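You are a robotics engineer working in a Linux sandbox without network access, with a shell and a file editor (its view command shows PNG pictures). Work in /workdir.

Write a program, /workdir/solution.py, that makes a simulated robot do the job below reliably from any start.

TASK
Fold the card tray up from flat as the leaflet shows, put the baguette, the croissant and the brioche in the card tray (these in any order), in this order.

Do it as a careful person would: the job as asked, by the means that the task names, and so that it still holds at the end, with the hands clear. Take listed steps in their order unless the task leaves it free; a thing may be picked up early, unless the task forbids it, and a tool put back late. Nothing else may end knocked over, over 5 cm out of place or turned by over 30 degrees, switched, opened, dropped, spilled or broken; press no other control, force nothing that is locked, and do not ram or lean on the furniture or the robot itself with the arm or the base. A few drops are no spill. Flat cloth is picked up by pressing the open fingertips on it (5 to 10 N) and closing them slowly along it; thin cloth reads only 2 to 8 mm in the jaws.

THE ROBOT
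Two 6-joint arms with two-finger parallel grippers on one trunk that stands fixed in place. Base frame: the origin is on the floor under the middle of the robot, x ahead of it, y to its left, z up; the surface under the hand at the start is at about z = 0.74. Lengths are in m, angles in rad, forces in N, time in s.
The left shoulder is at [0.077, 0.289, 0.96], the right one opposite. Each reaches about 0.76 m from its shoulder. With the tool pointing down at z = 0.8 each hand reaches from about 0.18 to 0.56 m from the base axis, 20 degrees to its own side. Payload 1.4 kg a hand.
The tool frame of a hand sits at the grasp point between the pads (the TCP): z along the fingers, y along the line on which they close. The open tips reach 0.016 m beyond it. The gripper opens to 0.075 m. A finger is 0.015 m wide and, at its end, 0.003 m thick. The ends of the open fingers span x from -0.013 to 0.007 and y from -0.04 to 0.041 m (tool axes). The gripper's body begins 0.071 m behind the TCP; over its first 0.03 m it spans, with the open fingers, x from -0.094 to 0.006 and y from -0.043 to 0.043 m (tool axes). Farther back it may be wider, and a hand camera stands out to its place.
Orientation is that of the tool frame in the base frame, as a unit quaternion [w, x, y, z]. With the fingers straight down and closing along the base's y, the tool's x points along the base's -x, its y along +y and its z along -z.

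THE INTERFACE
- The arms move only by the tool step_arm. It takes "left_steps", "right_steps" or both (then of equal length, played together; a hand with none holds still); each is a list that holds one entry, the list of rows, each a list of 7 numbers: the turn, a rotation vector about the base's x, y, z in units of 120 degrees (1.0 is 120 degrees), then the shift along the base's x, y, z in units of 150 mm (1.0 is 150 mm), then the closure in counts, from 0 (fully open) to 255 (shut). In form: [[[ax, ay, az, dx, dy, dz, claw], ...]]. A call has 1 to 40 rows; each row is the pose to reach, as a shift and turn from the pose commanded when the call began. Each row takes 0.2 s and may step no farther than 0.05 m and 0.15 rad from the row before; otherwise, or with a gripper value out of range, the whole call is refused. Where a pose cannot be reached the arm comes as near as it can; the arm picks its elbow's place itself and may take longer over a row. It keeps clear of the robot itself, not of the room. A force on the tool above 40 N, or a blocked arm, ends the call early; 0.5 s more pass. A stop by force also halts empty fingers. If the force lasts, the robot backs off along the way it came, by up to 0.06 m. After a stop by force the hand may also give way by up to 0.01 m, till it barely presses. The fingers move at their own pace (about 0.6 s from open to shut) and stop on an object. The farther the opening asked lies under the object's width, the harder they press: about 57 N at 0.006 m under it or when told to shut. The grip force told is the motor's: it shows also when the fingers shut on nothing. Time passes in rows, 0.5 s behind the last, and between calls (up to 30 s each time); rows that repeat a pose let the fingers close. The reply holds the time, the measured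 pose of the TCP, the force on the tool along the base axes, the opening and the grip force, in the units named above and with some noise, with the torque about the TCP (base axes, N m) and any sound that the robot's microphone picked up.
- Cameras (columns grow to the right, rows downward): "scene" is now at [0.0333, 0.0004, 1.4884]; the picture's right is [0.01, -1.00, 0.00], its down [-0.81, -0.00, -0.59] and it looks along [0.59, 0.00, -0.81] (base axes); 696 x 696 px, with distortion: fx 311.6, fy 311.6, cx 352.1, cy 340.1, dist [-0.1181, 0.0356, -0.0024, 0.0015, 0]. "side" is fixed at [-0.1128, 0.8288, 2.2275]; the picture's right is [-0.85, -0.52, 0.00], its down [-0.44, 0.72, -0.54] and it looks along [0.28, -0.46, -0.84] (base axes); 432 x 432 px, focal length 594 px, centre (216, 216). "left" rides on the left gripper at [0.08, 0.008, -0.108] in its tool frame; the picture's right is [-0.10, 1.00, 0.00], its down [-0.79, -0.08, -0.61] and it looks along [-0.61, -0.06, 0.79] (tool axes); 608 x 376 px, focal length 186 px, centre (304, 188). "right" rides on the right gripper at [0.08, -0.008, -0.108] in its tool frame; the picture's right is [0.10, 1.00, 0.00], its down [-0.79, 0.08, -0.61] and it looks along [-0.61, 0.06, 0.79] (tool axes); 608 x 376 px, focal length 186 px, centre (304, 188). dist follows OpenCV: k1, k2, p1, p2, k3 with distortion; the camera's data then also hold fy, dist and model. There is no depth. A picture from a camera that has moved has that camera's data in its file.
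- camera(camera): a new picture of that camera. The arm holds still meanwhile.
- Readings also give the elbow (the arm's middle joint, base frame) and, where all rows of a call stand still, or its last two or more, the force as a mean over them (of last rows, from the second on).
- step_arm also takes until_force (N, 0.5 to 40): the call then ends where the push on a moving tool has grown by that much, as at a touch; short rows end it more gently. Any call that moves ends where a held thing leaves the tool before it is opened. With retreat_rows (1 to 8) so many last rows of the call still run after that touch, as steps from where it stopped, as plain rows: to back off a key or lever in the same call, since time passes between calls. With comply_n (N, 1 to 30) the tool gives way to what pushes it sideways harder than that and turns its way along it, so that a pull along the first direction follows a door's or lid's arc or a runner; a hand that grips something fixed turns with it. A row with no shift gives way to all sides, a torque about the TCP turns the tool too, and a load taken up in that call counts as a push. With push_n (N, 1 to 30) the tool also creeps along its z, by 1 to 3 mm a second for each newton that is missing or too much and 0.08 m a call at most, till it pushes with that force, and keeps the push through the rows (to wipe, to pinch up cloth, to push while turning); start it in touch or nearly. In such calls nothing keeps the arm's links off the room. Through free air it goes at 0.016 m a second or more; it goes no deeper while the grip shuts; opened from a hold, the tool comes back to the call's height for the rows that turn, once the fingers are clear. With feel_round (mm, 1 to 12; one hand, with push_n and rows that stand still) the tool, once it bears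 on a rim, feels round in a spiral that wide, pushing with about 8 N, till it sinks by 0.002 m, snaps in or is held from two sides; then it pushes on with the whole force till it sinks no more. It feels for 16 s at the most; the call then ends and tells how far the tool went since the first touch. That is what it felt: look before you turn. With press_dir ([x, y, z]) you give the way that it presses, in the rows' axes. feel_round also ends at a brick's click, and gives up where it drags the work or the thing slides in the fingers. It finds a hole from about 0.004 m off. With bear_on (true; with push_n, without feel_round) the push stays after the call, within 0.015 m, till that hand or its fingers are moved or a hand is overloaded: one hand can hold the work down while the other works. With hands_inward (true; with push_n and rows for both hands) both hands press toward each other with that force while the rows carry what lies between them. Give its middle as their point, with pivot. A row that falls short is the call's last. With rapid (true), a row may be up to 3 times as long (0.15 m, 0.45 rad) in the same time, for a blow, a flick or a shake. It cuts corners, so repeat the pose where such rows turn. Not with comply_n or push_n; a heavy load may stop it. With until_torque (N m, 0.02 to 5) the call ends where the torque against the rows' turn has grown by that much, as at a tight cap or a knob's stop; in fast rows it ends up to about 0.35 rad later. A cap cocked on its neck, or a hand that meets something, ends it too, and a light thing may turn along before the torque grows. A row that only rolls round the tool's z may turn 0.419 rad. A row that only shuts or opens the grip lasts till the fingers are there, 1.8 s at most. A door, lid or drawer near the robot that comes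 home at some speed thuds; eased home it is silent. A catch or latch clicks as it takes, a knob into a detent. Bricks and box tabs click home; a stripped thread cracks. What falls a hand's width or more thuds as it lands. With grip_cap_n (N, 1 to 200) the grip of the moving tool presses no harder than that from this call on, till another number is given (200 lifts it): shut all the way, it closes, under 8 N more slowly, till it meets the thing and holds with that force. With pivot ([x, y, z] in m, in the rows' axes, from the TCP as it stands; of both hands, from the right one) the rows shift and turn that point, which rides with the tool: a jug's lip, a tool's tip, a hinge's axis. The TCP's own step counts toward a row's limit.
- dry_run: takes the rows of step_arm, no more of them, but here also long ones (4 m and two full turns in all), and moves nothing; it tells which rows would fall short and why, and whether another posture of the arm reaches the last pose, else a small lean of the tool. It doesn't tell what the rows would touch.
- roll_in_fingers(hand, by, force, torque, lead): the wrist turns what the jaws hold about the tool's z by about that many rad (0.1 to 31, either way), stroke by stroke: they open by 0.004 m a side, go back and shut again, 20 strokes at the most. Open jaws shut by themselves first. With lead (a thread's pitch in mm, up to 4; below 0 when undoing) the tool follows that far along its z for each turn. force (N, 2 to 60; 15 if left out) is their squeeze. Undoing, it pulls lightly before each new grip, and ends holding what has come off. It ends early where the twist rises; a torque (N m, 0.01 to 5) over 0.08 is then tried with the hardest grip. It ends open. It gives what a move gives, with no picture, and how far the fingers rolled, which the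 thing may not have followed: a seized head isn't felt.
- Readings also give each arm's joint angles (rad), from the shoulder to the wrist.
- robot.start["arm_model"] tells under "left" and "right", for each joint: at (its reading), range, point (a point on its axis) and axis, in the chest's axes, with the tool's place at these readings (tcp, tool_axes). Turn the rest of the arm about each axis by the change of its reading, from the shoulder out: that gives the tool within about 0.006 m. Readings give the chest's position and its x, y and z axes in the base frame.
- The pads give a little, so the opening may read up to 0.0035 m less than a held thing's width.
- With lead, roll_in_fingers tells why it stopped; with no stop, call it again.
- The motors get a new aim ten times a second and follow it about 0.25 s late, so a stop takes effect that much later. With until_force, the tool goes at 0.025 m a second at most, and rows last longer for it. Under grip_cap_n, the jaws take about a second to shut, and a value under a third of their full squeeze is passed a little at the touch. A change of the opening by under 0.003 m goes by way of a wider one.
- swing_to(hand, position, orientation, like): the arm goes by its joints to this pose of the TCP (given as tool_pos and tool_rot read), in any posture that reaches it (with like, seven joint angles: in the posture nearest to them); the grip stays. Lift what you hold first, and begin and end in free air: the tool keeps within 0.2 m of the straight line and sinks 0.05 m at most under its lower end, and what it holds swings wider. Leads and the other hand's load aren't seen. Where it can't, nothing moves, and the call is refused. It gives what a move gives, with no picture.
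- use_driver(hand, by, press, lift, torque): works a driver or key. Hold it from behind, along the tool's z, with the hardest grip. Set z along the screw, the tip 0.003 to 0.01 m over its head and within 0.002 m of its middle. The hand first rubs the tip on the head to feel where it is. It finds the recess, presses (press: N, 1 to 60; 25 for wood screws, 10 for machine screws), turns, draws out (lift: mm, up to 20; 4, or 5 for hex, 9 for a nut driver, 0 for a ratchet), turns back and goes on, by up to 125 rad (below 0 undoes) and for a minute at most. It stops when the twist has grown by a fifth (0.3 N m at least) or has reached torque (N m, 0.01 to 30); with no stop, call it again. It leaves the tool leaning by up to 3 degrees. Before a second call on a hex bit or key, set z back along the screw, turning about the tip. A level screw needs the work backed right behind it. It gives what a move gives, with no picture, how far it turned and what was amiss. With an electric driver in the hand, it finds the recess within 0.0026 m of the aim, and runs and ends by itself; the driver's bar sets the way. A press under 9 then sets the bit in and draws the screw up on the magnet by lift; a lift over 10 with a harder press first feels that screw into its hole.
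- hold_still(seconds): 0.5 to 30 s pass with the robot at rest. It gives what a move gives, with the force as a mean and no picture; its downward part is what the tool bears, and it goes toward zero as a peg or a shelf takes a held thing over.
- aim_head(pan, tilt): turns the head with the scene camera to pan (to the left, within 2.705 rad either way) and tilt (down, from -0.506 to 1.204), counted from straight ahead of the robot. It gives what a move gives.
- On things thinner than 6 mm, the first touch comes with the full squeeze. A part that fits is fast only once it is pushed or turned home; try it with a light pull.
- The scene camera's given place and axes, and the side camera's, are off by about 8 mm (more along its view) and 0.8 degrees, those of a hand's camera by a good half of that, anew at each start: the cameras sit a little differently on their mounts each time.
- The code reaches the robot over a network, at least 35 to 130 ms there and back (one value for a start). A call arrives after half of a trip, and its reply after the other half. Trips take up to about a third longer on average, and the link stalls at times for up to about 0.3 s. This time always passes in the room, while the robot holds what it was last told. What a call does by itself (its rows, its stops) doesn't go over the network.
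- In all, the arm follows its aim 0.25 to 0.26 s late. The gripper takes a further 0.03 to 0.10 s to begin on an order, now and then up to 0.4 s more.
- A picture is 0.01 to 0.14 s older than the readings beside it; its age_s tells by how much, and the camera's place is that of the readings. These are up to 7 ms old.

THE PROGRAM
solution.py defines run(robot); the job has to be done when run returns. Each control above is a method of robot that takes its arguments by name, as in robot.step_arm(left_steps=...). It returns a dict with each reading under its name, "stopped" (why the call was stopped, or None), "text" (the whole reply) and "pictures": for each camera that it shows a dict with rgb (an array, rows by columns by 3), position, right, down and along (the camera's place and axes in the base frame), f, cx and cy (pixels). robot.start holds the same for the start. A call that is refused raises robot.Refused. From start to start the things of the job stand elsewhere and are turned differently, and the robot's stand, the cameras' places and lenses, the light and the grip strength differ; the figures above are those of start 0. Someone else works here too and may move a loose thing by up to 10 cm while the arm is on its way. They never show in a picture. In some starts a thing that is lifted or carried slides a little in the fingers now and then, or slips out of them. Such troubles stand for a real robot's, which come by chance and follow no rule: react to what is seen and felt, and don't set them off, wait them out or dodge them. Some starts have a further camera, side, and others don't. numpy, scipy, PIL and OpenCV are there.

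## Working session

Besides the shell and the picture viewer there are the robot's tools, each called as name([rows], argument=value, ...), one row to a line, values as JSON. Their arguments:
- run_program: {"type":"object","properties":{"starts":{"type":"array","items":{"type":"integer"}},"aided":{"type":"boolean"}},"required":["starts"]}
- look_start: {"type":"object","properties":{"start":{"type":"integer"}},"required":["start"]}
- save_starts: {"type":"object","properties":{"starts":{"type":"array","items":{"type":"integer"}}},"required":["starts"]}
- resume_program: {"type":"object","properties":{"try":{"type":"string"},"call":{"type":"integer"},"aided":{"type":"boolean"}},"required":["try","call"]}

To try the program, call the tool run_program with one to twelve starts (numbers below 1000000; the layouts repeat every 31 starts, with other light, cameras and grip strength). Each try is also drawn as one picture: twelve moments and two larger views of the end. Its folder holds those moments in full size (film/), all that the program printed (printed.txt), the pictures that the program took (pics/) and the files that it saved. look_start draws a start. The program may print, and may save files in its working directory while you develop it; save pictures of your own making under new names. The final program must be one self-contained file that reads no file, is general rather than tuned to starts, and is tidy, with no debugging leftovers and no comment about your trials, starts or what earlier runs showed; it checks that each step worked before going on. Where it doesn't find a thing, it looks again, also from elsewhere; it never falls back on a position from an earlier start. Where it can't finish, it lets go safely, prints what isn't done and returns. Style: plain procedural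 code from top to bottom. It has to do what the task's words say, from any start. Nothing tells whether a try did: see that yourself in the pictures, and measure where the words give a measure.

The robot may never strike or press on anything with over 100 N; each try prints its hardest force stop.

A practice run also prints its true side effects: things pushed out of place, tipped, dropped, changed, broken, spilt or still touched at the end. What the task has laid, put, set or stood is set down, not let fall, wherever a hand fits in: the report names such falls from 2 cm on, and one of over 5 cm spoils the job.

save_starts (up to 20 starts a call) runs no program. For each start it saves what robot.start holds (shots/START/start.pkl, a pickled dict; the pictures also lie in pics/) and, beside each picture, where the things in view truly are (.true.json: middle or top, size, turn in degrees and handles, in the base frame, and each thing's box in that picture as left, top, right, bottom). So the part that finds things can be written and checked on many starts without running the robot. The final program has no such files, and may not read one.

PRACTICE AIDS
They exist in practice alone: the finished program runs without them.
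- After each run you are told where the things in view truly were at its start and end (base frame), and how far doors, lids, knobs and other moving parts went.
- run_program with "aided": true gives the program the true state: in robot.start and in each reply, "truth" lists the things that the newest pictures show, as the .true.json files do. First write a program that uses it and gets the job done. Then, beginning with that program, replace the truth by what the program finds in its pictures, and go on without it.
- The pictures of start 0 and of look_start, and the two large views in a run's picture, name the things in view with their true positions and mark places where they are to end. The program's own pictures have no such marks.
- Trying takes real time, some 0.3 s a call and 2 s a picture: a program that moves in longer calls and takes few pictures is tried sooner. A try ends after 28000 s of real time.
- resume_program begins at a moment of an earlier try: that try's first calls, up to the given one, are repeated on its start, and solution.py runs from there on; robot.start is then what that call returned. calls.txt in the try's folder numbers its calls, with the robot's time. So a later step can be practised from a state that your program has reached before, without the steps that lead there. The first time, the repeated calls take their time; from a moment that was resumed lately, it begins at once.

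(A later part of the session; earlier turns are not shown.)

```bash
cd /workdir && cat src/a_arm.py
```

```text
"""Folds the card tray from its flat blank and puts the three breads in it.

Tray frame: origin in the middle of the base, x (v) across the tray and away from the robot,
y (u) along the tray and to the left, z up. Angles are in degrees, except those of the joints.
"""
from itertools import product
from types import SimpleNamespace

import cv2
import numpy as np
from scipy.ndimage import map_coordinates
from scipy.optimize import least_squares
from scipy.spatial.transform import Rotation

A = np.array
UP = A([0, 0, 1.0])
DOWN = np.diag([-1.0, 1, -1])
SIDE = {'left': 1, 'right': -1}
OTHER = {'left': 'right', 'right': 'left'}

# The arm: link lengths, joint ranges, joint stiffness (N m/rad) and the lag that friction causes (rad).
UPPER, FORE, FORE_OFFSET, WRIST = 0.264, 0.245, 0.0603, 0.0739
TOOL = A([0.044, 0, 0.1662])
TIP = A([0.001, 0, 0.016])
LOW = A([-2.583, -1.535, 0.035, -1.535, 0.035, -2.059])
HIGH = A([3.019, 2.059, 3.054, 1.535, 3.106, 2.059])
STIFFNESS = A([80, 80, 80, 15, 12, 10.0])
LAG = A([7, 19, 16, 17, 14, 13]) * 1e-3

# Balls that cover forearm, wrist and hand: link, centre and radius in mm.
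BALLS = A([[0, -5, -7, -13, 44], [0, -2, 3, -67, 47], [0, 0, 0, -120, 35], [0, 30, 0, -180, 40],
           [0, 60, -10, -256, 66], [1, 10, -19, 21, 20], [1, -55, 2, -25, 32], [1, -71, -18, 4, 21],
           [1, 10, -7, -69, 46], [2, 3, 19, -5, 53], [3, -107, 43, -87, 4], [3, -81, -22, -103, 16],
           [3, -34, 21, -91, 14], [3, -26, -56, -86, 6], [3, 121, -15, -132, 4], [3, -29, 66, -38, 14],
           [3, -3, -60, -18, 12], [3, 56, 1, -118, 13]]) * [1, 0.001, 0.001, 0.001, 0.001]

# Kept clear round the trunk's axis, and the farthest that a pressing hand is aimed past its place.
TRUNK, STRAIN = 0.142, 0.118

# Points on the underside of the gripper's body and on its camera, in the tool frame.
HULL = A([(x, y, z) for x in np.linspace(-0.094, 0.006, 6) for y in np.linspace(-0.043, 0.043, 5)
          for z in (-0.071, -0.1, -0.13)] + [(x, y, -0.095) for x in (0.06, 0.09, 0.11) for y in (-0.025, 0.025)]
         + [(x * t, y * t, -0.071 * t) for x in (-0.08, -0.04, 0) for y in (-0.025, 0.025) for t in (0.55, 0.8)])

S = SimpleNamespace()


class Trouble(Exception):
    """A move was stopped, or a step did not work."""


# ---------------------------------------------------------------- geometry and kinematics

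def turn_of(vector):
    return Rotation.from_rotvec(vector).as_matrix()


def vector_of(R):
    return Rotation.from_matrix(R).as_rotvec()


def polar(angle):
    return A([np.cos(np.radians(angle)), np.sin(np.radians(angle))])


def bearing(x, y):
    return (np.degrees(np.arctan2(y, x)) + 60) % 360 - 60


def rx(angle):
    c, s = polar(angle)
    return A([[1, 0, 0], [0, c, -s], [0, s, c]])


def ry(angle):
    c, s = polar(angle)
    return A([[c, 0, s], [0, 1, 0], [-s, 0, c]])


def rz(angle):
    c, s = polar(angle)
    return A([[c, -s, 0], [s, c, 0], [0, 0, 1]])


def yaw_of(R):
    return np.degrees(np.arctan2(R[1, 0], R[0, 0]))


def links(hand, joints):
    """Axes and origin of the forearm, the two wrist links and the tool."""
    s, q = SIDE[hand], np.degrees(joints)
    base = rz(-s * q[0])
    fore = base @ ry(q[1] + q[2])
    wrist = fore @ ry(q[3])
    roll = wrist @ rx(-s * (q[4] - 90))
    tool = roll @ rz(-s * q[5])
    elbow = A([0.06, s * 0.3, 0.9595]) + base @ ([0.02, 0, 0] + ry(q[1]) @ [0, 0, UPPER])
    first = elbow + fore @ [-FORE_OFFSET, 0, FORE]
    second = first + wrist @ [0, 0, WRIST]
    return [(first, fore), (second, wrist), (second, roll), (second + tool @ TOOL, tool)]


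def forward(hand, joints):
    return links(hand, joints)[-1]


def inverse(hand, p, R):
    """Joint angles for a pose of the TCP, and the cosine of the elbow's bend (over 1: out of reach)."""
    s = SIDE[hand]
    w = p - R @ TOOL - [0.06, s * 0.3, 0.9595]
    heading = np.arctan2(w[1], w[0])
    local = rz(-np.degrees(heading)) @ R
    pitch = np.arctan2(local[0, 2], local[2, 2]) % (2 * np.pi)
    tilt = -np.arcsin(np.clip(local[1, 2], -1, 1))
    roll = np.radians(yaw_of(rx(-np.degrees(tilt)) @ ry(-np.degrees(pitch)) @ local))
    r, z = np.hypot(w[0], w[1]) - 0.02 - WRIST * np.sin(pitch), w[2] - WRIST * np.cos(pitch)
    lower = np.hypot(FORE, FORE_OFFSET)
    stretch = (r * r + z * z - UPPER ** 2 - lower ** 2) / (2 * UPPER * lower)
    bend = np.arccos(np.clip(stretch, -1, 1))
    shoulder = np.arctan2(r, z) - np.arctan2(lower * np.sin(bend), UPPER + lower * np.cos(bend))
    elbow = bend + np.arctan2(FORE_OFFSET, FORE)
    return A([-s * heading, shoulder, elbow, pitch - shoulder - elbow, np.pi / 2 - s * tilt, -s * roll]), stretch


def tip_jacobian(hand, joints):
    def tip(q):
        p, R = forward(hand, q)
        return p + R @ TIP
    return (A([tip(joints + step) for step in np.eye(6) * 1e-5]) - tip(joints)).T / 1e-5


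def wind_up(hand, joints, push):
    """How far the soft joints must be aimed past their place for the tip to push like this."""
    return tip_jacobian(hand, joints).T @ push / STIFFNESS if np.any(push) else np.zeros(6)


def balls(hand, joints):
    frames = A([np.c_[R * [1, SIDE[hand], 1], p] for p, R in links(hand, joints)])
    return np.einsum('kij,kj->ki', frames[BALLS[:, 0].astype(int)], np.c_[BALLS[:, 1:4], np.ones(len(BALLS))])


def shapes(hand, targets):
    """The arm's balls at these targets, as it stands and as it is aimed; None if one is out of reach."""
    found = []
    for p, R, _, push in targets:
        joints, stretch = inverse(hand, p, R)
        for q in (joints, joints + wind_up(hand, joints, push)):
            if stretch > 0.88 or (q < LOW + 0.04).any() or (q > HIGH - 0.04).any():
                return None
            found.append(balls(hand, q))
        if (np.hypot(*found[-2][:, :2].T) - BALLS[:, 4]).min() < TRUNK or brushes(hand, p, R):
            return None
    return A(found)


def gap(one, other):
    apart = np.linalg.norm(one[:, None, :, None] - other[None, :, None], axis=-1)
    return (apart - BALLS[:, 4:] - BALLS[:, 4]).min()


def row(hand, p, R, claw):
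    p0, R0 = S.aim[hand]
    return [*(vector_of(R @ R0.T) / np.radians(120)).tolist(), *((p - p0) / 0.15).tolist(), claw]


def passes(hand, targets, shape):
    """Whether the arm keeps clear of the robot's body at these targets, with a little to spare."""
    if (shape[..., 0] - BALLS[:, 4]).min() > 0.22:
        return True
    rows = [row(hand, A([0.36, SIDE[hand] * 0.25, 0.88]), targets[0][1], 0)]
    rows += [row(hand, p - [0.007, 0, 0], R, 0) for p, R, _, _ in targets]
    return 'body' not in S.robot.dry_run(**{hand + '_steps': [rows]})['text']


def plan(hand, rest, *works):
    """Picks an option (cost, key, targets) for the other hand and for each of this hand's works, arms apart."""
    def reachable(arm, options):
        found = [(cost, key, targets, shapes(arm, targets)) for cost, key, targets in options]
        return [option for option in found if option[3] is not None]

    def price(option, other):
        room = gap(option[3], other[3])
        return option[0] + 100 * max(0.018 - room, 0) if room > 0.004 else np.inf

    rest, works = reachable(OTHER[hand], rest), [reachable(hand, work) for work in works]
    own = A([other[0] for other in rest])
    prices = [A([[price(option, other) for option in work] for other in rest]) for work in works]
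    while rest and all(works):
        totals = own + sum(table.min(1) for table in prices)
        k = totals.argmin()
        if totals[k] == np.inf:
            break
        picks = [table[k].argmin() for table in prices]
        if not passes(OTHER[hand], *rest[k][2:]):
            own[k] = np.inf
        for table, work, pick in zip(prices, works, picks):
            if not passes(hand, *work[pick][2:]):
                table[:, pick] = np.inf
        if own[k] + sum(table[k, pick] for table, pick in zip(prices, picks)) < np.inf:
            log('plan', round(totals[k],2), rest[k][1][0], np.round(np.degrees(vector_of(rest[k][1][1]@DOWN))))  #D
            return [rest[k][1]] + [work[pick][1] for work, pick in zip(works, picks)]
        log('plan: body')  #D
    raise Trouble('the two hands cannot both reach the tray')


# ---------------------------------------------------------------- moving

def keep(reply):
    if 'left_tool_pos' in reply:
        S.last = reply
    S.clicks += sum(line.count('click') for line in reply.get('text', '').splitlines() if line.startswith('heard'))
    note(reply)  #D
    return reply


def measured(hand):
    w, x, y, z = S.last[hand + '_tool_rot']
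    return A(S.last[hand + '_tool_pos']), Rotation.from_quat([x, y, z, w]).as_matrix()


def opening(hand):
    return S.last[hand + '_opening']


def claw_for(width):
    return int(np.clip(round(255 * (1 - width / 0.075)), 0, 255))


def settle(hand, p, R):
    """Notes that the hand is aimed at this pose and pushes on nothing."""
    S.aim[hand] = S.goal[hand] = (A(p, float), R)
    S.push[hand], S.wound[hand] = np.zeros(3), np.zeros(6)


def check(reply):
    if reply['stopped'] or 'out of reach' in reply['text']:
        for hand in SIDE:
            settle(hand, *measured(hand))
        raise Trouble(reply['stopped'] or 'a pose is out of reach')


def swing(hand, p, R):
    x, y, z, w = Rotation.from_matrix(R).as_quat().tolist()
    like = np.insert(inverse(hand, A(p), R)[0], 2, 0).tolist()
    reply = keep(S.robot.swing_to(hand=hand, position=A(p, float).tolist(), orientation=[w, x, y, z], like=like))
    settle(hand, p, R)
    check(reply)


def target(p, R, claw=None, push=(0, 0, 0)):
    return A(p, float), R, claw, A(push, float)


def between(a, b, count):
    turn = vector_of(b[1] @ a[1].T)
    return [(a[0] + (b[0] - a[0]) * t, turn_of(turn * t) @ a[1], b[2], a[3] + (b[3] - a[3]) * t)
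            for t in np.arange(1, count + 1) / count]


def subdivide(starts, paths, step, twist, ramp, least):
    """Rows through the targets of each hand, in step with one another."""
    rows = {hand: [starts[hand]] for hand in paths}
    for targets in zip(*paths.values()):
        legs = {hand: (rows[hand][-1], (p, R, rows[hand][-1][2] if claw is None else claw, push))
                for hand, (p, R, claw, push) in zip(paths, targets)}
        count = max(max(np.linalg.norm(b[0] - a[0]) / step, np.linalg.norm(vector_of(b[1] @ a[1].T)) / twist,
                        np.linalg.norm(b[3] - a[3]) / ramp, least) for a, b in legs.values())
        for hand, (a, b) in legs.items():
            rows[hand] += between(a, b, int(np.ceil(count - 1e-6)))
    return {hand: rows[hand][1:] for hand in paths}


def lead(hand, rows, gain):
    """Aims that make the soft, rubbing joints follow the rows and push as the rows ask."""
    now = inverse(hand, *measured(hand))[0]
    aim = inverse(hand, *S.aim[hand])[0] - S.wound[hand]
    lag, aims = LAG * gain, []
    for p, R, claw, push in rows:
        wanted = inverse(hand, p, R)[0]
        moving = abs(wanted - now) > 3e-4
        aim = np.where(moving, wanted + lag * np.sign(wanted - now), np.clip(aim, wanted - lag, wanted + lag))
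        now = np.where(moving, wanted, now)
        S.wound[hand] = wind_up(hand, wanted, push)
        aims.append(target(*forward(hand, aim + S.wound[hand]), claw))
    return aims


def play(paths, step=0.02, twist=0.08, ramp=3.0, least=1, gain=0.9, **options):
    """Moves hands through their targets (TCP, axes, claw, push). A hand left out keeps its push."""
    rows = subdivide({h: (*S.goal[h], S.claw[h], S.push[h]) for h in paths}, paths, step, twist, ramp, least)
    aims = subdivide({h: target(*S.aim[h], S.claw[h]) for h in paths},
                     {h: lead(h, rows[h], gain) for h in paths}, 0.048, 0.145, 1, 1)
    for hand in paths:
        S.goal[hand], S.push[hand] = rows[hand][-1][:2], rows[hand][-1][3]
    for first in range(0, len(aims[hand]), 40):
        steps = {}
        for hand in paths:
            part = aims[hand][first:first + 40]
            steps[hand + '_steps'] = [[row(hand, *aim[:3]) for aim in part]]
            S.aim[hand], S.claw[hand] = part[-1][:2], part[-1][2]
        reply = keep(S.robot.step_arm(**steps, **options))
        if 'left the tool' in (reply['stopped'] or ''):
            bearing_down = {h: [target(*S.goal[h], push=S.push[h])] for h in SIDE if h not in paths and S.push[h].any()}
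            for hand in SIDE:
                settle(hand, *measured(hand))
            return play(bearing_down, gain=0) if bearing_down else reply
        check(reply)
    return reply


def go(hand, targets, **how):
    return play({hand: targets}, **how)


def travel(hand, targets):
    return go(hand, targets, step=0.04, twist=0.13)


def picture(camera):
    return keep(S.robot.camera(camera=camera))['pictures'][camera]


def give(R, push):
    """How far the fingertip stays behind its reading when it pushes."""
    return 0.0003 * push - 0.0002 * R[:, 2] * (R[:, 2] @ push)


def on_tray(hand, place, R, claw=None, push=(0, 0, 0), point=TIP):
    """Target that brings a point of the tool to a place; place, axes and push are in the tray frame."""
    origin, T = S.frame[hand]
    push, axes = A(push, float), S.tilt[hand] @ T @ R
    return target(origin + T @ (place + give(R, push) - R @ (point - TIP)) - axes @ TIP, axes, claw, T @ push)


def axes_on_tray(hand):
    return S.frame[hand][1].T @ S.tilt[hand].T @ measured(hand)[1]


def tip_on_tray(hand, point=TIP):
    (origin, T), (p, R) = S.frame[hand], measured(hand)
    return T.T @ (p + R @ TIP - give(R, S.push[hand]) - origin) + axes_on_tray(hand) @ (point - TIP)


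def felt(hand):
    """The tip's push in the tray frame, from how far the joints stay behind their aim."""
    joints = inverse(hand, *measured(hand))[0]
    behind = inverse(hand, *S.aim[hand])[0] - joints
    behind -= np.clip(behind, -LAG / 2, LAG / 2)
    weighted = tip_jacobian(hand, joints).T / (STIFFNESS * LAG)[:, None]
    return S.frame[hand][1].T @ np.linalg.lstsq(weighted, behind / LAG, rcond=None)[0]


def pointing(hand, lean=0, pitch=0, yaw=0):
    """Fingers down and closing along the tray (yaw 90: across it), leaning to the hand's side and to the robot."""
    return ry(-pitch) @ rx(-SIDE[hand] * lean) @ rz(-SIDE[hand] * yaw) @ DOWN
```

```bash
cd /workdir && cat src/c_fold.py
```

```text
# ---------------------------------------------------------------- holding and shifting the tray

def brushes(hand, p, R):
    """Whether the gripper's body would touch the table, the bread or a panel that stands up."""
    (origin, T), hull = S.frame[hand], p + HULL @ R.T
    v, u, z = ((hull - origin) @ T).T
    hit = (z < 0.012) | (z < 0.07) & (abs(turned(hull[:, :2] - S.board[0], -S.board[1])) < BOARD[2]).all(1)
    for k in (1, -1):
        if ('wall', k) in S.standing:
            hit |= (abs(k * v - 0.092) < 0.02) & (abs(u) < 0.2) & (z < 0.048)
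        if ('ears', k) in S.standing:
            hit |= (abs(k * u - 0.108) < 0.018) & (abs(v) < 0.1) & (z < 0.055)
    return hit.any()


def holds(hand, places, push):
    """Options for pressing the tray down at one of the places (cost, place)."""
    options = []
    for (cost, place), lean, pitch in product(places, (15, 25, 35, 45, 53), (0, 15, 30)):
        place, R = A([*place, 0.001]), pointing(hand, lean, pitch)
        p, axes, _, force = on_tray(hand, place, R, push=push)
        joints = inverse(hand, p, axes)[0]
        share = min(1, STRAIN / np.linalg.norm(forward(hand, joints + wind_up(hand, joints, force))[0] - p))
        options.append((cost + abs(lean - 30) / 100 + pitch / 60 + 3 * (1 - share), (place, R, share * A(push)),
                        [target(p, axes, push=share * force), on_tray(hand, place + 0.055 * UP, R)]))
    return options


def hold(hand, place, R, push):
    travel(hand, [on_tray(hand, place + [-0.02, SIDE[hand] * 0.04, 0.11], R, 255)])
    go(hand, [on_tray(hand, place + [-0.005, SIDE[hand] * 0.005, 0.06], R)])
    locate(hand)
    go(hand, [on_tray(hand, place + 0.008 * UP, R, 255)])
    go(hand, [on_tray(hand, place, R, push=-2 * UP)], least=3)
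    go(hand, [on_tray(hand, place, R, push=push[2] * UP)])
    go(hand, [target(measured(hand)[0], S.goal[hand][1], None, S.frame[hand][1] @ push)], gain=0)
    log('hold', where(hand), S.last[hand + '_wrist_force'])


def lift_off(hands):
    """Takes the push off the tips where they stand, then raises them."""
    for hand in hands:
        S.goal[hand] = measured(hand)[0], S.goal[hand][1]
    play({h: [target(*S.goal[h], push=-3 * UP), target(S.goal[h][0] + 0.012 * UP, S.goal[h][1])] for h in hands}, least=3)
    play({h: [target(S.goal[h][0] + 0.05 * UP, S.goal[h][1])] for h in hands})


def aside(hand):
    (p, R), origin, side = S.goal[hand], S.frame[hand][0], SIDE[hand]
    y = side * max(side * origin[1] + 0.22, 0.06)
    if side * (p[1] - y) < -0.01:
        travel(hand, [target([*p[:2], max(p[2], 0.87)], R), target([min(origin[0], 0.36), y, 0.88], R)])
    elif p[2] < 0.86:
        travel(hand, [target([*p[:2], 0.88], R)])


def drag(way, turn):
    """Slides the tray over the table under the fingertips."""
    def options(hand, places):
        (origin, T), found = S.frame[hand], []
        for (cost, place), lean, pitch in product(places, (15, 30, 45), (10, 25, 40)):
            place, R = A([*place, 0.001]), pointing(hand, lean, pitch)
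            tips = origin + T @ place + 0.08 * UP, origin + T @ place, origin + way + rz(turn) @ T @ place + 0.06 * UP
            found.append((cost + (lean + pitch) / 60, (place, T.T @ R), [target(tip - R @ TIP, R) for tip in tips]))
        return found

    def places(side):
        across = (0.14, 0.18) if S.angle['outer', side] < 3 else (0.06,)
        return [(-v * 5 + u, (v, side * u)) for u in across for v in (0, -0.05)]

    try:
        grips = dict(zip(('right', 'left'), plan('left', options('right', places(-1)), options('left', places(1)))))
    except Trouble:
        alone = [option for option in options('left', [(0, (0, 0))]) if shapes('left', option[2]) is not None]
        if not alone:
            raise
        grips, turn = {'left': min(alone, key=lambda option: option[0])[1]}, 0
        aside('right')
    for hand, (place, R) in grips.items():
        aside(hand)
    for hand, (place, R) in grips.items():
        travel(hand, [on_tray(hand, place + 0.11 * UP, R, 255), on_tray(hand, place + 0.08 * UP, R)])
        locate(hand)
    play({hand: [on_tray(hand, place + 0.008 * UP, R, 255)] for hand, (place, R) in grips.items()})
    play({hand: [on_tray(hand, place, R, push=-6 * UP)] for hand, (place, R) in grips.items()}, ramp=1)
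    paths, tips = {hand: [] for hand in grips}, {hand: tip_on_tray(hand) for hand in grips}
    for hand in grips:
        origin, T = S.frame[hand]
        for t in np.linspace(0, 1, 4 + int(np.linalg.norm(way) / 0.008 + abs(turn) / 3)):
            S.frame[hand] = origin + t * way, rz(t * turn) @ T
            move = way + (rz(turn * (t + 0.5)) - rz(turn * (t - 0.5))) @ T @ tips[hand]
            pull = S.frame[hand][1].T @ (move * [3.6 if move[0] > 0 else 6, 4.5, 0]) / max(np.linalg.norm(move), 0.004)
            paths[hand].append(on_tray(hand, tips[hand], T.T @ rz(-t * turn) @ T @ grips[hand][1], push=pull - 6 * UP))
    play(paths, ramp=1.5)
    lift_off(grips)
    survey()


def room_to_board(middle, yaw):
    """The gap between the bread board and the tray, were that to lie so."""
    board = np.float32(S.board[0] + turned(BOARD, S.board[1]))
    tray = cv2.convexHull(np.float32(middle + turned(np.vstack([footprint({}), [0, -0.225]]), yaw)))[:, 0]
    return min(-cv2.pointPolygonTest(one, corner.tolist(), True) for one, other in ((board, tray), (tray, board)) for corner in other)


def shift(x, nearer, farther, room=0.018):
    """Lays the tray square at about this distance, as near to the middle as leaves room to the board."""
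    for _ in range(4):
        middle, yaw = S.tray[0][:2], yaw_of(S.tray[1])
        passing = min(0.008, room_to_board(middle, yaw))
        goal = next((goal for y in np.arange(0.11 + 1.5 * max(0.36 - x, 0), 0.5, 0.005) for goal in [A([x, y])] if room_to_board(goal, 0) > room
                     and all(room_to_board(middle + t * (goal - middle), (1 - t) * yaw) >= passing for t in (0.25, 0.5, 0.75))),
                    A([x, middle[1]]))
        log('shift', goal, goal - middle, -yaw); ang()
        if -nearer < middle[0] - x < farther and -0.008 < middle[1] - goal[1] < 0.02 and abs(yaw) < 3:
            return
        drag(np.r_[goal - middle, 0], -yaw)


def first_look():
    """Sets the head camera right by what the left hand sees from close by."""
    travel('left', [on_tray('left', A([0, 0, z]), S.tray[1].T @ pointing('left', 15, 10), 0) for z in (0.13, 0.07)])
    locate('left')
    S.bias = (S.frame['left'][0] - S.tray[0]) * [1, 1, 0]
    S.frame['right'] = S.tray = S.tray[0] + S.bias, S.tray[1]
    S.edge, S.board = S.edge + S.bias[0], (S.board[0] + S.bias[:2], S.board[1])
    log('bias', S.bias, S.edge)


# ---------------------------------------------------------------- folding

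def stroke(hand, axis, side, crease, sideways, R):
    """Helpers that place the back of the inner finger by its way out from a crease and its height."""
    out = np.eye(3)[axis] * side
    base = out * crease + np.eye(3)[1 - axis] * sideways
    inward = -np.sign(out @ R[:, 1])

    def point(width):
        return TIP + [0, inward * (width / 2 + 0.0025), 0]

    def aim(d, z, push_out=0, push_up=0, width=0, axes=R):
        return on_tray(hand, base + d * out + z * UP, axes, claw_for(width), push_out * out + push_up * UP, point(width))

    def tip():
        place = tip_on_tray(hand, point(max(opening(hand), 0))) - base
        return A([place @ out, place[2]])

    def correct(d, z):
        origin, T = S.frame[hand]
        S.frame[hand] = origin + T @ (d * out + z * UP), T

    def st(tag): F=felt(hand); log('  ',tag,np.round(tip()*1000,1),A([F@out,F[2]]).round(1),round(opening(hand)*1000,1),angs())  #D
    S.st=st  #D
    return aim, tip, correct


def feel_table(hand, aim, tip, correct, d, floor=-0.001):
    go(hand, [aim(d, floor + 0.007), aim(d, floor, 0, -4)], least=3, ramp=0.8)
    S.st('down')  #D
    correct(0, np.clip(tip()[1] - floor, -0.007, 0.007))


def meet_edge(hand, aim, tip, d, z, press):
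    """Brings the tip sideways against a panel's edge; whether it met the edge there."""
    go(hand, [aim(d + 0.014, z + 0.006)], least=3)
    go(hand, [aim(d + 0.01, z + 0.002, 0, -press / 2), aim(d + 0.005, z, -press / 2, -press),
              aim(d, z, -2.5 - press / 2, -press)], ramp=0.6, least=2)
    S.st('meet')  #D
    go(hand, [aim(d, z, -6 - press / 2, -press)], ramp=1.2)
    S.st('push')  #D
    return abs(tip()[0] - d) < 0.009


SPREAD, EAR_LENGTH = 0.066, 0.0849

# The fingertip's way as it lifts an ear: out from the crease, height, and the push outward and upward.
POP = (0.084, 0.01, -11.5, 1), (0.083, 0.018, -10, 1), (0.08, 0.028, -7.5, 0.5), (0.073, 0.04, -4.5, 0), (0.062, 0.052, -1, 0)


def at_wall(a, u, lean):
    """Targets for the left hand rolled inward about a long wall's crease; out and up place the inner pad's end."""
    def pose(roll, out, up, width, claw=None, press=0):
        Q = ry(-a * roll)
        return on_tray('left', A([a * WALL, u, 0.001]) + Q @ [a * (out + width / 2), 0, up],
                       Q @ pointing('left', lean, 0, 90), claw, -press * UP)
    def st(tag):  #D
        w=opening('left'); Rm=axes_on_tray('left'); s=np.sign(a*Rm[0,1]); pts=[tip_on_tray('left',TIP+[0,k*s*w/2,0]) for k in (-1,1)]  #D
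        log('  ',tag,*['%.0f,%.1f'%((a*p[0]-WALL)*1000,p[2]*1000) for p in pts],'w',round(w*1000,1),'roll',round(np.degrees(np.arctan2(a*Rm[0,2],-Rm[2,2]))),A(S.last['left_wrist_force']).round(),S.last['left_gripper_force'],S.last['right_wrist_force'][2],angs())  #D
    S.st=st  #D
    return pose


def buckle(hand, aim, tip, correct, length, on_table, steps):
    """Pushes a flat panel's end toward its crease and lifts it through the steps, so that it stays off the table."""
    low, press = (-0.001, 4) if on_table else (-0.005, 0)
    travel(hand, [aim(length + 0.014, 0.06)])
    if on_table:
        feel_table(hand, aim, tip, correct, length + 0.014)
    meet_edge(hand, aim, tip, length, low, press)
    go(hand, [aim(length, low, -12, -press), aim(length, low, -12, 0), aim(length, 0.004, -12, 1)], ramp=1.5, least=2)
    S.st('lift')  #D
    go(hand, [aim(*step) for step in steps], least=2)
    S.st('rise')  #D
    go(hand, [aim(length + 0.005, 0.055), aim(length + 0.005, 0.08)])
    S.st('free')  #D


def raise_wall(pose, farthest):
    """Pinches the raised ear by its edges and rolls the wall up by it; whether it ends flat between the pads."""
    travel('left', [pose(0, -0.012, 0.08, SPREAD, claw_for(SPREAD))])
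    raised = False
    for _ in range(7):
        go('left', [pose(0, -0.012, 0.02, SPREAD, claw_for(SPREAD)), pose(0, -0.012, 0.003, SPREAD)], least=2)
        go('left', [pose(0, 0.003, 0.003, 0.03, 255)], least=6, grip_cap_n=50)
        S.st('shut')  #D
        width = opening('left')
        if width < 0.012:
            break
        go('left', [pose(roll, 0.003, 0.003, width, press=2) for roll in np.linspace(10, farthest, 4)])
        S.st('rolled')  #D
        if opening('left') < 0.012 and raised:
            break
        raised |= opening('left') > 0.012
        go('left', [pose(farthest, -0.008, 0.012, 0.055, claw_for(0.055))], least=3)
    if not raised:
        go('left', [pose(0, 0, 0.08, 0)])
    return raised


def crease_wall(pose, farthest):
    """Grips a wall by its faces and holds it far over, so that it springs back to upright."""
    go('left', [target(*S.goal['left'], claw_for(0.024))], least=2)
    go('left', [pose(0, -0.008, 0.01, 0.024)])
    S.st('round')  #D
    go('left', [pose(0, -0.001, 0.01, 0.002, 255)], least=6, grip_cap_n=50)
    S.st('grip')  #D
    go('left', [pose(roll, -0.001, 0.01, 0.002, press=2) for roll in np.linspace(10, farthest, 6)])
    keep(S.robot.hold_still(seconds=6))
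    S.st('held')  #D
    go('left', [pose(roll, -0.001, 0.01, 0.002) for roll in np.linspace(farthest - 10, -3, 5)])
    go('left', [pose(-3, -0.015, 0.012, 0.03, claw_for(0.03))], least=3)
    go('left', [pose(0, -0.015, 0.075, 0.03)])
    S.st('up')  #D


def fold_wall(a):
    S.standing.add(('wall', a))
    pokes, pinches, grips = [], [], []
    for lean, pitch in product((0, 10), (0, 10, 20)):
        aim = stroke('left', 1, 1, EAR, a * 0.106, pointing('left', lean, pitch))[0]
        pokes.append(((lean + pitch) / 30, (lean, pitch), [aim(0.1, 0.08), aim(0.1, 0), aim(0.085, 0, -12, -4), aim(0.06, 0.05)]))
    for lean, roll in product((0, 15), (50, 44, 38)):
        pose = at_wall(a, 0.155, lean)
        pinches.append((lean / 30 + (50 - roll) / 12, (lean, roll), [pose(0, -0.012, 0.08, SPREAD), pose(0, 0, 0, SPREAD), pose(roll, 0, 0, 0.04)]))
    for u, lean, roll in product((0.155, 0.08, 0.04), (0, 15, 22, 28), range(46, 61, 2)):
        pose = at_wall(a, u, lean)
        grips.append((lean / 200 - u + (60 - roll) / 5, (u, lean, roll), [pose(0, 0, 0.07, 0), pose(roll, 0, 0.01, 0, press=2)]))
    places = [(u * 5 + abs(v - 0.02) * 5, (v, u)) for u in (-0.03, -0.06, -0.09) for v in (-0.02, 0.02, 0.05)
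              if S.tray[0][0] + v > S.edge + 0.04]
    held, poke, pinch, grip = plan('left', holds('right', places, (0, 3, -18)), pokes, pinches, grips)
    log(poke, pinch, grip)  #D
    aside('left')
    hold('right', *held)
    for attempt in range(5):
        aim, tip, correct = stroke('left', 1, 1, EAR, a * 0.106, pointing('left', *poke))
        travel('left', [on_tray('left', A([a * 0.05, 0.18, 0.09]), pointing('left', *poke), 255)])
        locate('left')
        buckle('left', aim, tip, correct, EAR_LENGTH, S.tray[0][0] + a * 0.1 > S.edge, POP)
        if raise_wall(at_wall(a, 0.155, pinch[0]), pinch[1]):
            break
    else:
        raise Trouble('a long wall does not come up')
    crease_wall(at_wall(a, *grip[:2]), grip[2])
    S.angle['wall', a] = 85
    aside('left')
    lift_off(['right'])


def fold_ears(hand):
    """Sweeps the two ears at one end far round, so that they spring back to lie along the end.

    The first push is low and far out, or the wall would tip in and jam the ear on the flap.
    """
    b = SIDE[hand]

    def sweep(a, angle, poses, z=None, push=0):
        (c, s), done = polar(angle), np.interp(angle, [35, 125], [0, 1])
        radius, z = 0.07 - 0.012 * done, z or np.interp(angle, [-5, 40], [0.013, 0.018])
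        return on_tray(hand, A([a * (WALL + 0.003 - radius * s), b * (EAR + radius * c), z]),
                       pointing(hand, *(poses[0] + done * (poses[1] - poses[0]))), 255, push * A([-a * c, -b * s, 0]))

    def options(a):
        last = list(product((0, 15, 30), (0, 10, 20), (0, 45)))
        if a > 0:
            pairs = [((lean + 20 - pitch) / 60 + yaw / 100, A([(lean, pitch, yaw)] * 2)) for lean, pitch, yaw in last]
        else:
            pairs = [((lean + pitch) / 60 + yaw / 100 + (15 - first) / 15, A([(lean, first, 90), (lean, pitch, yaw)]))
                     for lean, pitch, yaw in last for first in (15, 8, 0)]
        return [(cost, poses, [sweep(a, angle, poses, z) for angle, z in ((-32, 0.08), (-32, 0), (35, 0), (80, 0), (150, 0))]) for cost, poses in pairs]

    sides = [a for a in (1, -1) if S.angle['ear', a, b] < 70]
    grip, *chosen = plan(hand, holds(OTHER[hand], [(abs(u - 0.03) * 8, (0, -b * u)) for u in (0, 0.03, 0.06)], (0, 0, -9)), *map(options, sides))
    log(chosen)
    aside(hand)
    hold(OTHER[hand], *grip)
    for a, poses in zip(sides, chosen):
        travel(hand, [on_tray(hand, A([a * 0.04, b * 0.17, 0.09]), pointing(hand, *poses[1]), 255)])
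        locate(hand)
        go(hand, [sweep(a, -32, poses, 0.08), sweep(a, -32, poses, 0.025)])
        go(hand, [sweep(a, -32, poses)], least=4)
        log('   ear', where(hand), S.last[hand+'_wrist_force'], angs())  #D
        go(hand, [sweep(a, angle, poses, push=0.5) for angle in range(-20, 1, 10)], least=2)
        log('   ear', where(hand), S.last[hand+'_wrist_force'], angs())  #D
        go(hand, [sweep(a, angle, poses, push=0.5) for angle in range(10, 41, 10)], least=2)
        log('   ear', where(hand), S.last[hand+'_wrist_force'], angs())  #D
        go(hand, [sweep(a, angle, poses, push=0.5) for angle in range(50, 151, 10)])
        log('   ear', where(hand), angs())  #D
        go(hand, [sweep(a, angle, poses[[1, 1]]) for angle in (130, 110, 85, 65)] + [sweep(a, 65, poses[[1, 1]], 0.08)])
        S.angle['ear', a, b] = 85
    S.standing.add(('ears', b))
    aside(hand)
    lift_off([OTHER[hand]])
    locate(OTHER[hand]); ang()


# The fingertip's way as it kinks an end flap, given like POP.
KINK = (0.09, 0.01, -11.5, 1), (0.087, 0.019, -10.5, 1), (0.082, 0.028, -7.5, 0), (0.075, 0.035, -4, 0)

# The inner fingertip's way up and over an end: out from the crease, height and opening in mm.
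ROLL = A([(89, 2, 0), (83, 10, 0), (76, 22, 0), (66, 35, 0), (50, 47, 0), (32, 56, 8), (11, 58, 20), (-7, 56, 32), (-19, 51, 44)])


def roll_flap(hand, aim, tip, pitch, lower):
    """Rolls the flap up and over the ears, and pushes its inner wall down; whether that went down.

    Where it rests on the ears, the finger works it to and fro until it drops.
    """
    R = pointing(hand, 15, pitch)
    go(hand, [aim(FLAP + 0.018, z, axes=R) for z in (0.06, 0.003)])
    for d, z, width in ROLL / 1000:  #D
        go(hand, [aim(d, min(z, 0.06 - lower), -1, 0, width, R)], least=2); S.st((round(d*1000),round(z*1000)))  #D
    for d, out, down in ((-25, -1, 2), (-20, 2, 4), (-30, -2, 5), (-19, 3, 6), (-33, -2, 8), (-18, 4, 9), (-30, -2, 12), (-20, 4, 12)):
        go(hand, [aim(d / 1000, 0.039, out, -down, 0.052, R)], least=4)
        S.st((d, out, down))  #D
        if tip()[1] < 0.041:
            break
    else:
        return False
    down = 2.5
    for d, z, width, lean in ((-0.024, 0.031, 0.05, 12), (-0.022, 0.025, 0.034, 3)):
        for _ in range(4):
            go(hand, [aim(d, z, 0, -down, width, pointing(hand, lean, pitch))], least=3)
            S.st((round(z * 1000), round(down, 1)))  #D
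            down = max(down + min(300 * (tip()[1] - z), 3), 2)
            if tip()[1] < z + 0.004:
                break
    return tip()[1] < 0.032


def pinch_end(hand, aim):
    """Squeezes the inner wall against the outer one and strokes it down; whether both were in the jaws."""
    p, R, _, _ = aim(-0.008, 0.02, 0, 0, 0.007)
    go(hand, [target(p, R, 255, -4 * UP)], least=6, grip_cap_n=30)
    S.st('shut')  #D
    doubled = 0.0047 < opening(hand) < 0.01
    if doubled:
        p = measured(hand)[0]
        go(hand, [target(p, R, 255, -3 * UP)], least=3, grip_cap_n=10)
        go(hand, [target(p - 0.003 * UP, R, 255, -14 * UP)], least=4)
        S.st('pressed')  #D
    p = measured(hand)[0]
    go(hand, [target(p, R, 255, -3 * UP)], least=3)
    go(hand, [target(p, R, claw_for(opening(hand) + 0.02))], least=3, grip_cap_n=50)
    go(hand, [aim(-0.017, 0.09, width=0.027)])
    S.st('up')  #D
    return doubled


def press_ridge(hand):
    """Presses on the top of an end, which clicks its tabs home."""
    R, ridge = pointing(hand, 0, 0, 90), A([0, SIDE[hand] * 0.1085, 0.045])
    travel(hand, [on_tray(hand, ridge + 0.05 * UP, R, 60)])
    go(hand, [on_tray(hand, ridge + 0.005 * UP, R)], least=4)
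    go(hand, [on_tray(hand, ridge, R, push=-14 * UP)], ramp=2)
    log('ridge', where(hand), angs())  #D
    lift_off([hand])


def fold_end(hand):
    b = SIDE[hand]
    work = []
    for pitch in (0, 10, 20, 30):
        aim = stroke(hand, 1, b, END, 0.005, pointing(hand, 0, pitch))[0]
        work.append((pitch / 40, pitch, [aim(0.11, 0.05), aim(0, 0.06, -3, 0, 0.03, pointing(hand, 15, pitch)),
                     aim(-0.03, 0.035, 0, -8, 0.055, pointing(hand, 15, pitch)), aim(-0.008, 0.02, 0, -3, 0.007)]))
    grip, pitch = plan(hand, holds(OTHER[hand], [(abs(u - 0.03) * 8, (0, -b * u)) for u in (0.01, 0.03, 0.05)], (0, b * 4, -18)), work)
    aim, tip, correct = stroke(hand, 1, b, END, 0.005, pointing(hand, 0, pitch))
    aside(hand)
    hold(OTHER[hand], *grip)
    travel(hand, [aim(0.1, 0.11), aim(0.1, 0.05)])
    locate(hand)
    S.clicks = 0
    buckle(hand, aim, tip, correct, FLAP, True, KINK)
    for lower in (0, 0.004, 0.007, 0):
        if roll_flap(hand, aim, tip, pitch, lower) and pinch_end(hand, aim):
            break
        go(hand, [aim(tip()[0], 0.1, width=opening(hand)), aim(FLAP + 0.018, 0.1)])
        S.st('again')  #D
    else:
        raise Trouble('an end does not roll over')
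    aside(hand)
    lift_off([OTHER[hand]])
    if S.clicks < 2:
        aside(OTHER[hand])
        press_ridge(hand)
    log('CLICKS', S.clicks); ang()  #D
    if S.clicks < 2:
        raise Trouble('the tabs of an end have not clicked home')
    S.angle.update({(name, b): 90 for name in ('outer', 'top', 'inner')})


def begin(robot):
    S.robot, S.standing, S.bias, S.head_turned = robot, set(), np.zeros(3), False
    S.aim, S.goal, S.push, S.wound, S.claw, S.eye = {}, {}, {}, {}, {}, {}
    S.clicks = 0
    S.offset = {hand: np.zeros(3) for hand in SIDE}
    S.tilt = {hand: np.eye(3) for hand in SIDE}
    S.angle = {crease[0]: 0 for _, creases in PANELS.values() for crease in creases}
    keep(robot.start)
    for hand in SIDE:
        settle(hand, *measured(hand))
        S.claw[hand] = claw_for(opening(hand))


def run(robot):
    try: main(robot)
    except Trouble as e: print('TROUBLE',e); log('TROUBLE',e)
    finally: flush()


def back_off():
    """After a stop: lets go of the card and takes both hands up."""
    for hand in SIDE:
        p, R = measured(hand)
        settle(hand, p, R)
        if 0.001 < opening(hand) < 0.05 and p[2] < 0.83:
            keep(S.robot.step_arm(**{hand + '_steps': [[[0] * 6 + [claw_for(opening(hand) + 0.015)]] * 3]}))
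            S.claw[hand] = claw_for(opening(hand))
    for hand in SIDE:
        p, R = measured(hand)
        for way in ([0, 0, 0.07], [0.02, 0, 0.07], [-0.02, 0, 0.07]):
            try:
                swing(hand, p + way, R)
                break
            except (Trouble, S.robot.Refused):
                continue


def attempt(step, *args):
    """Does a step, and after trouble looks again and does it anew."""
    for left in (2, 1, 0):
        try:
            step(*args)
            return survey()
        except Trouble as trouble:
            log('TROUBLE', step.__name__, trouble)  #D
            back_off()
            if not left:
                raise
            survey()
```

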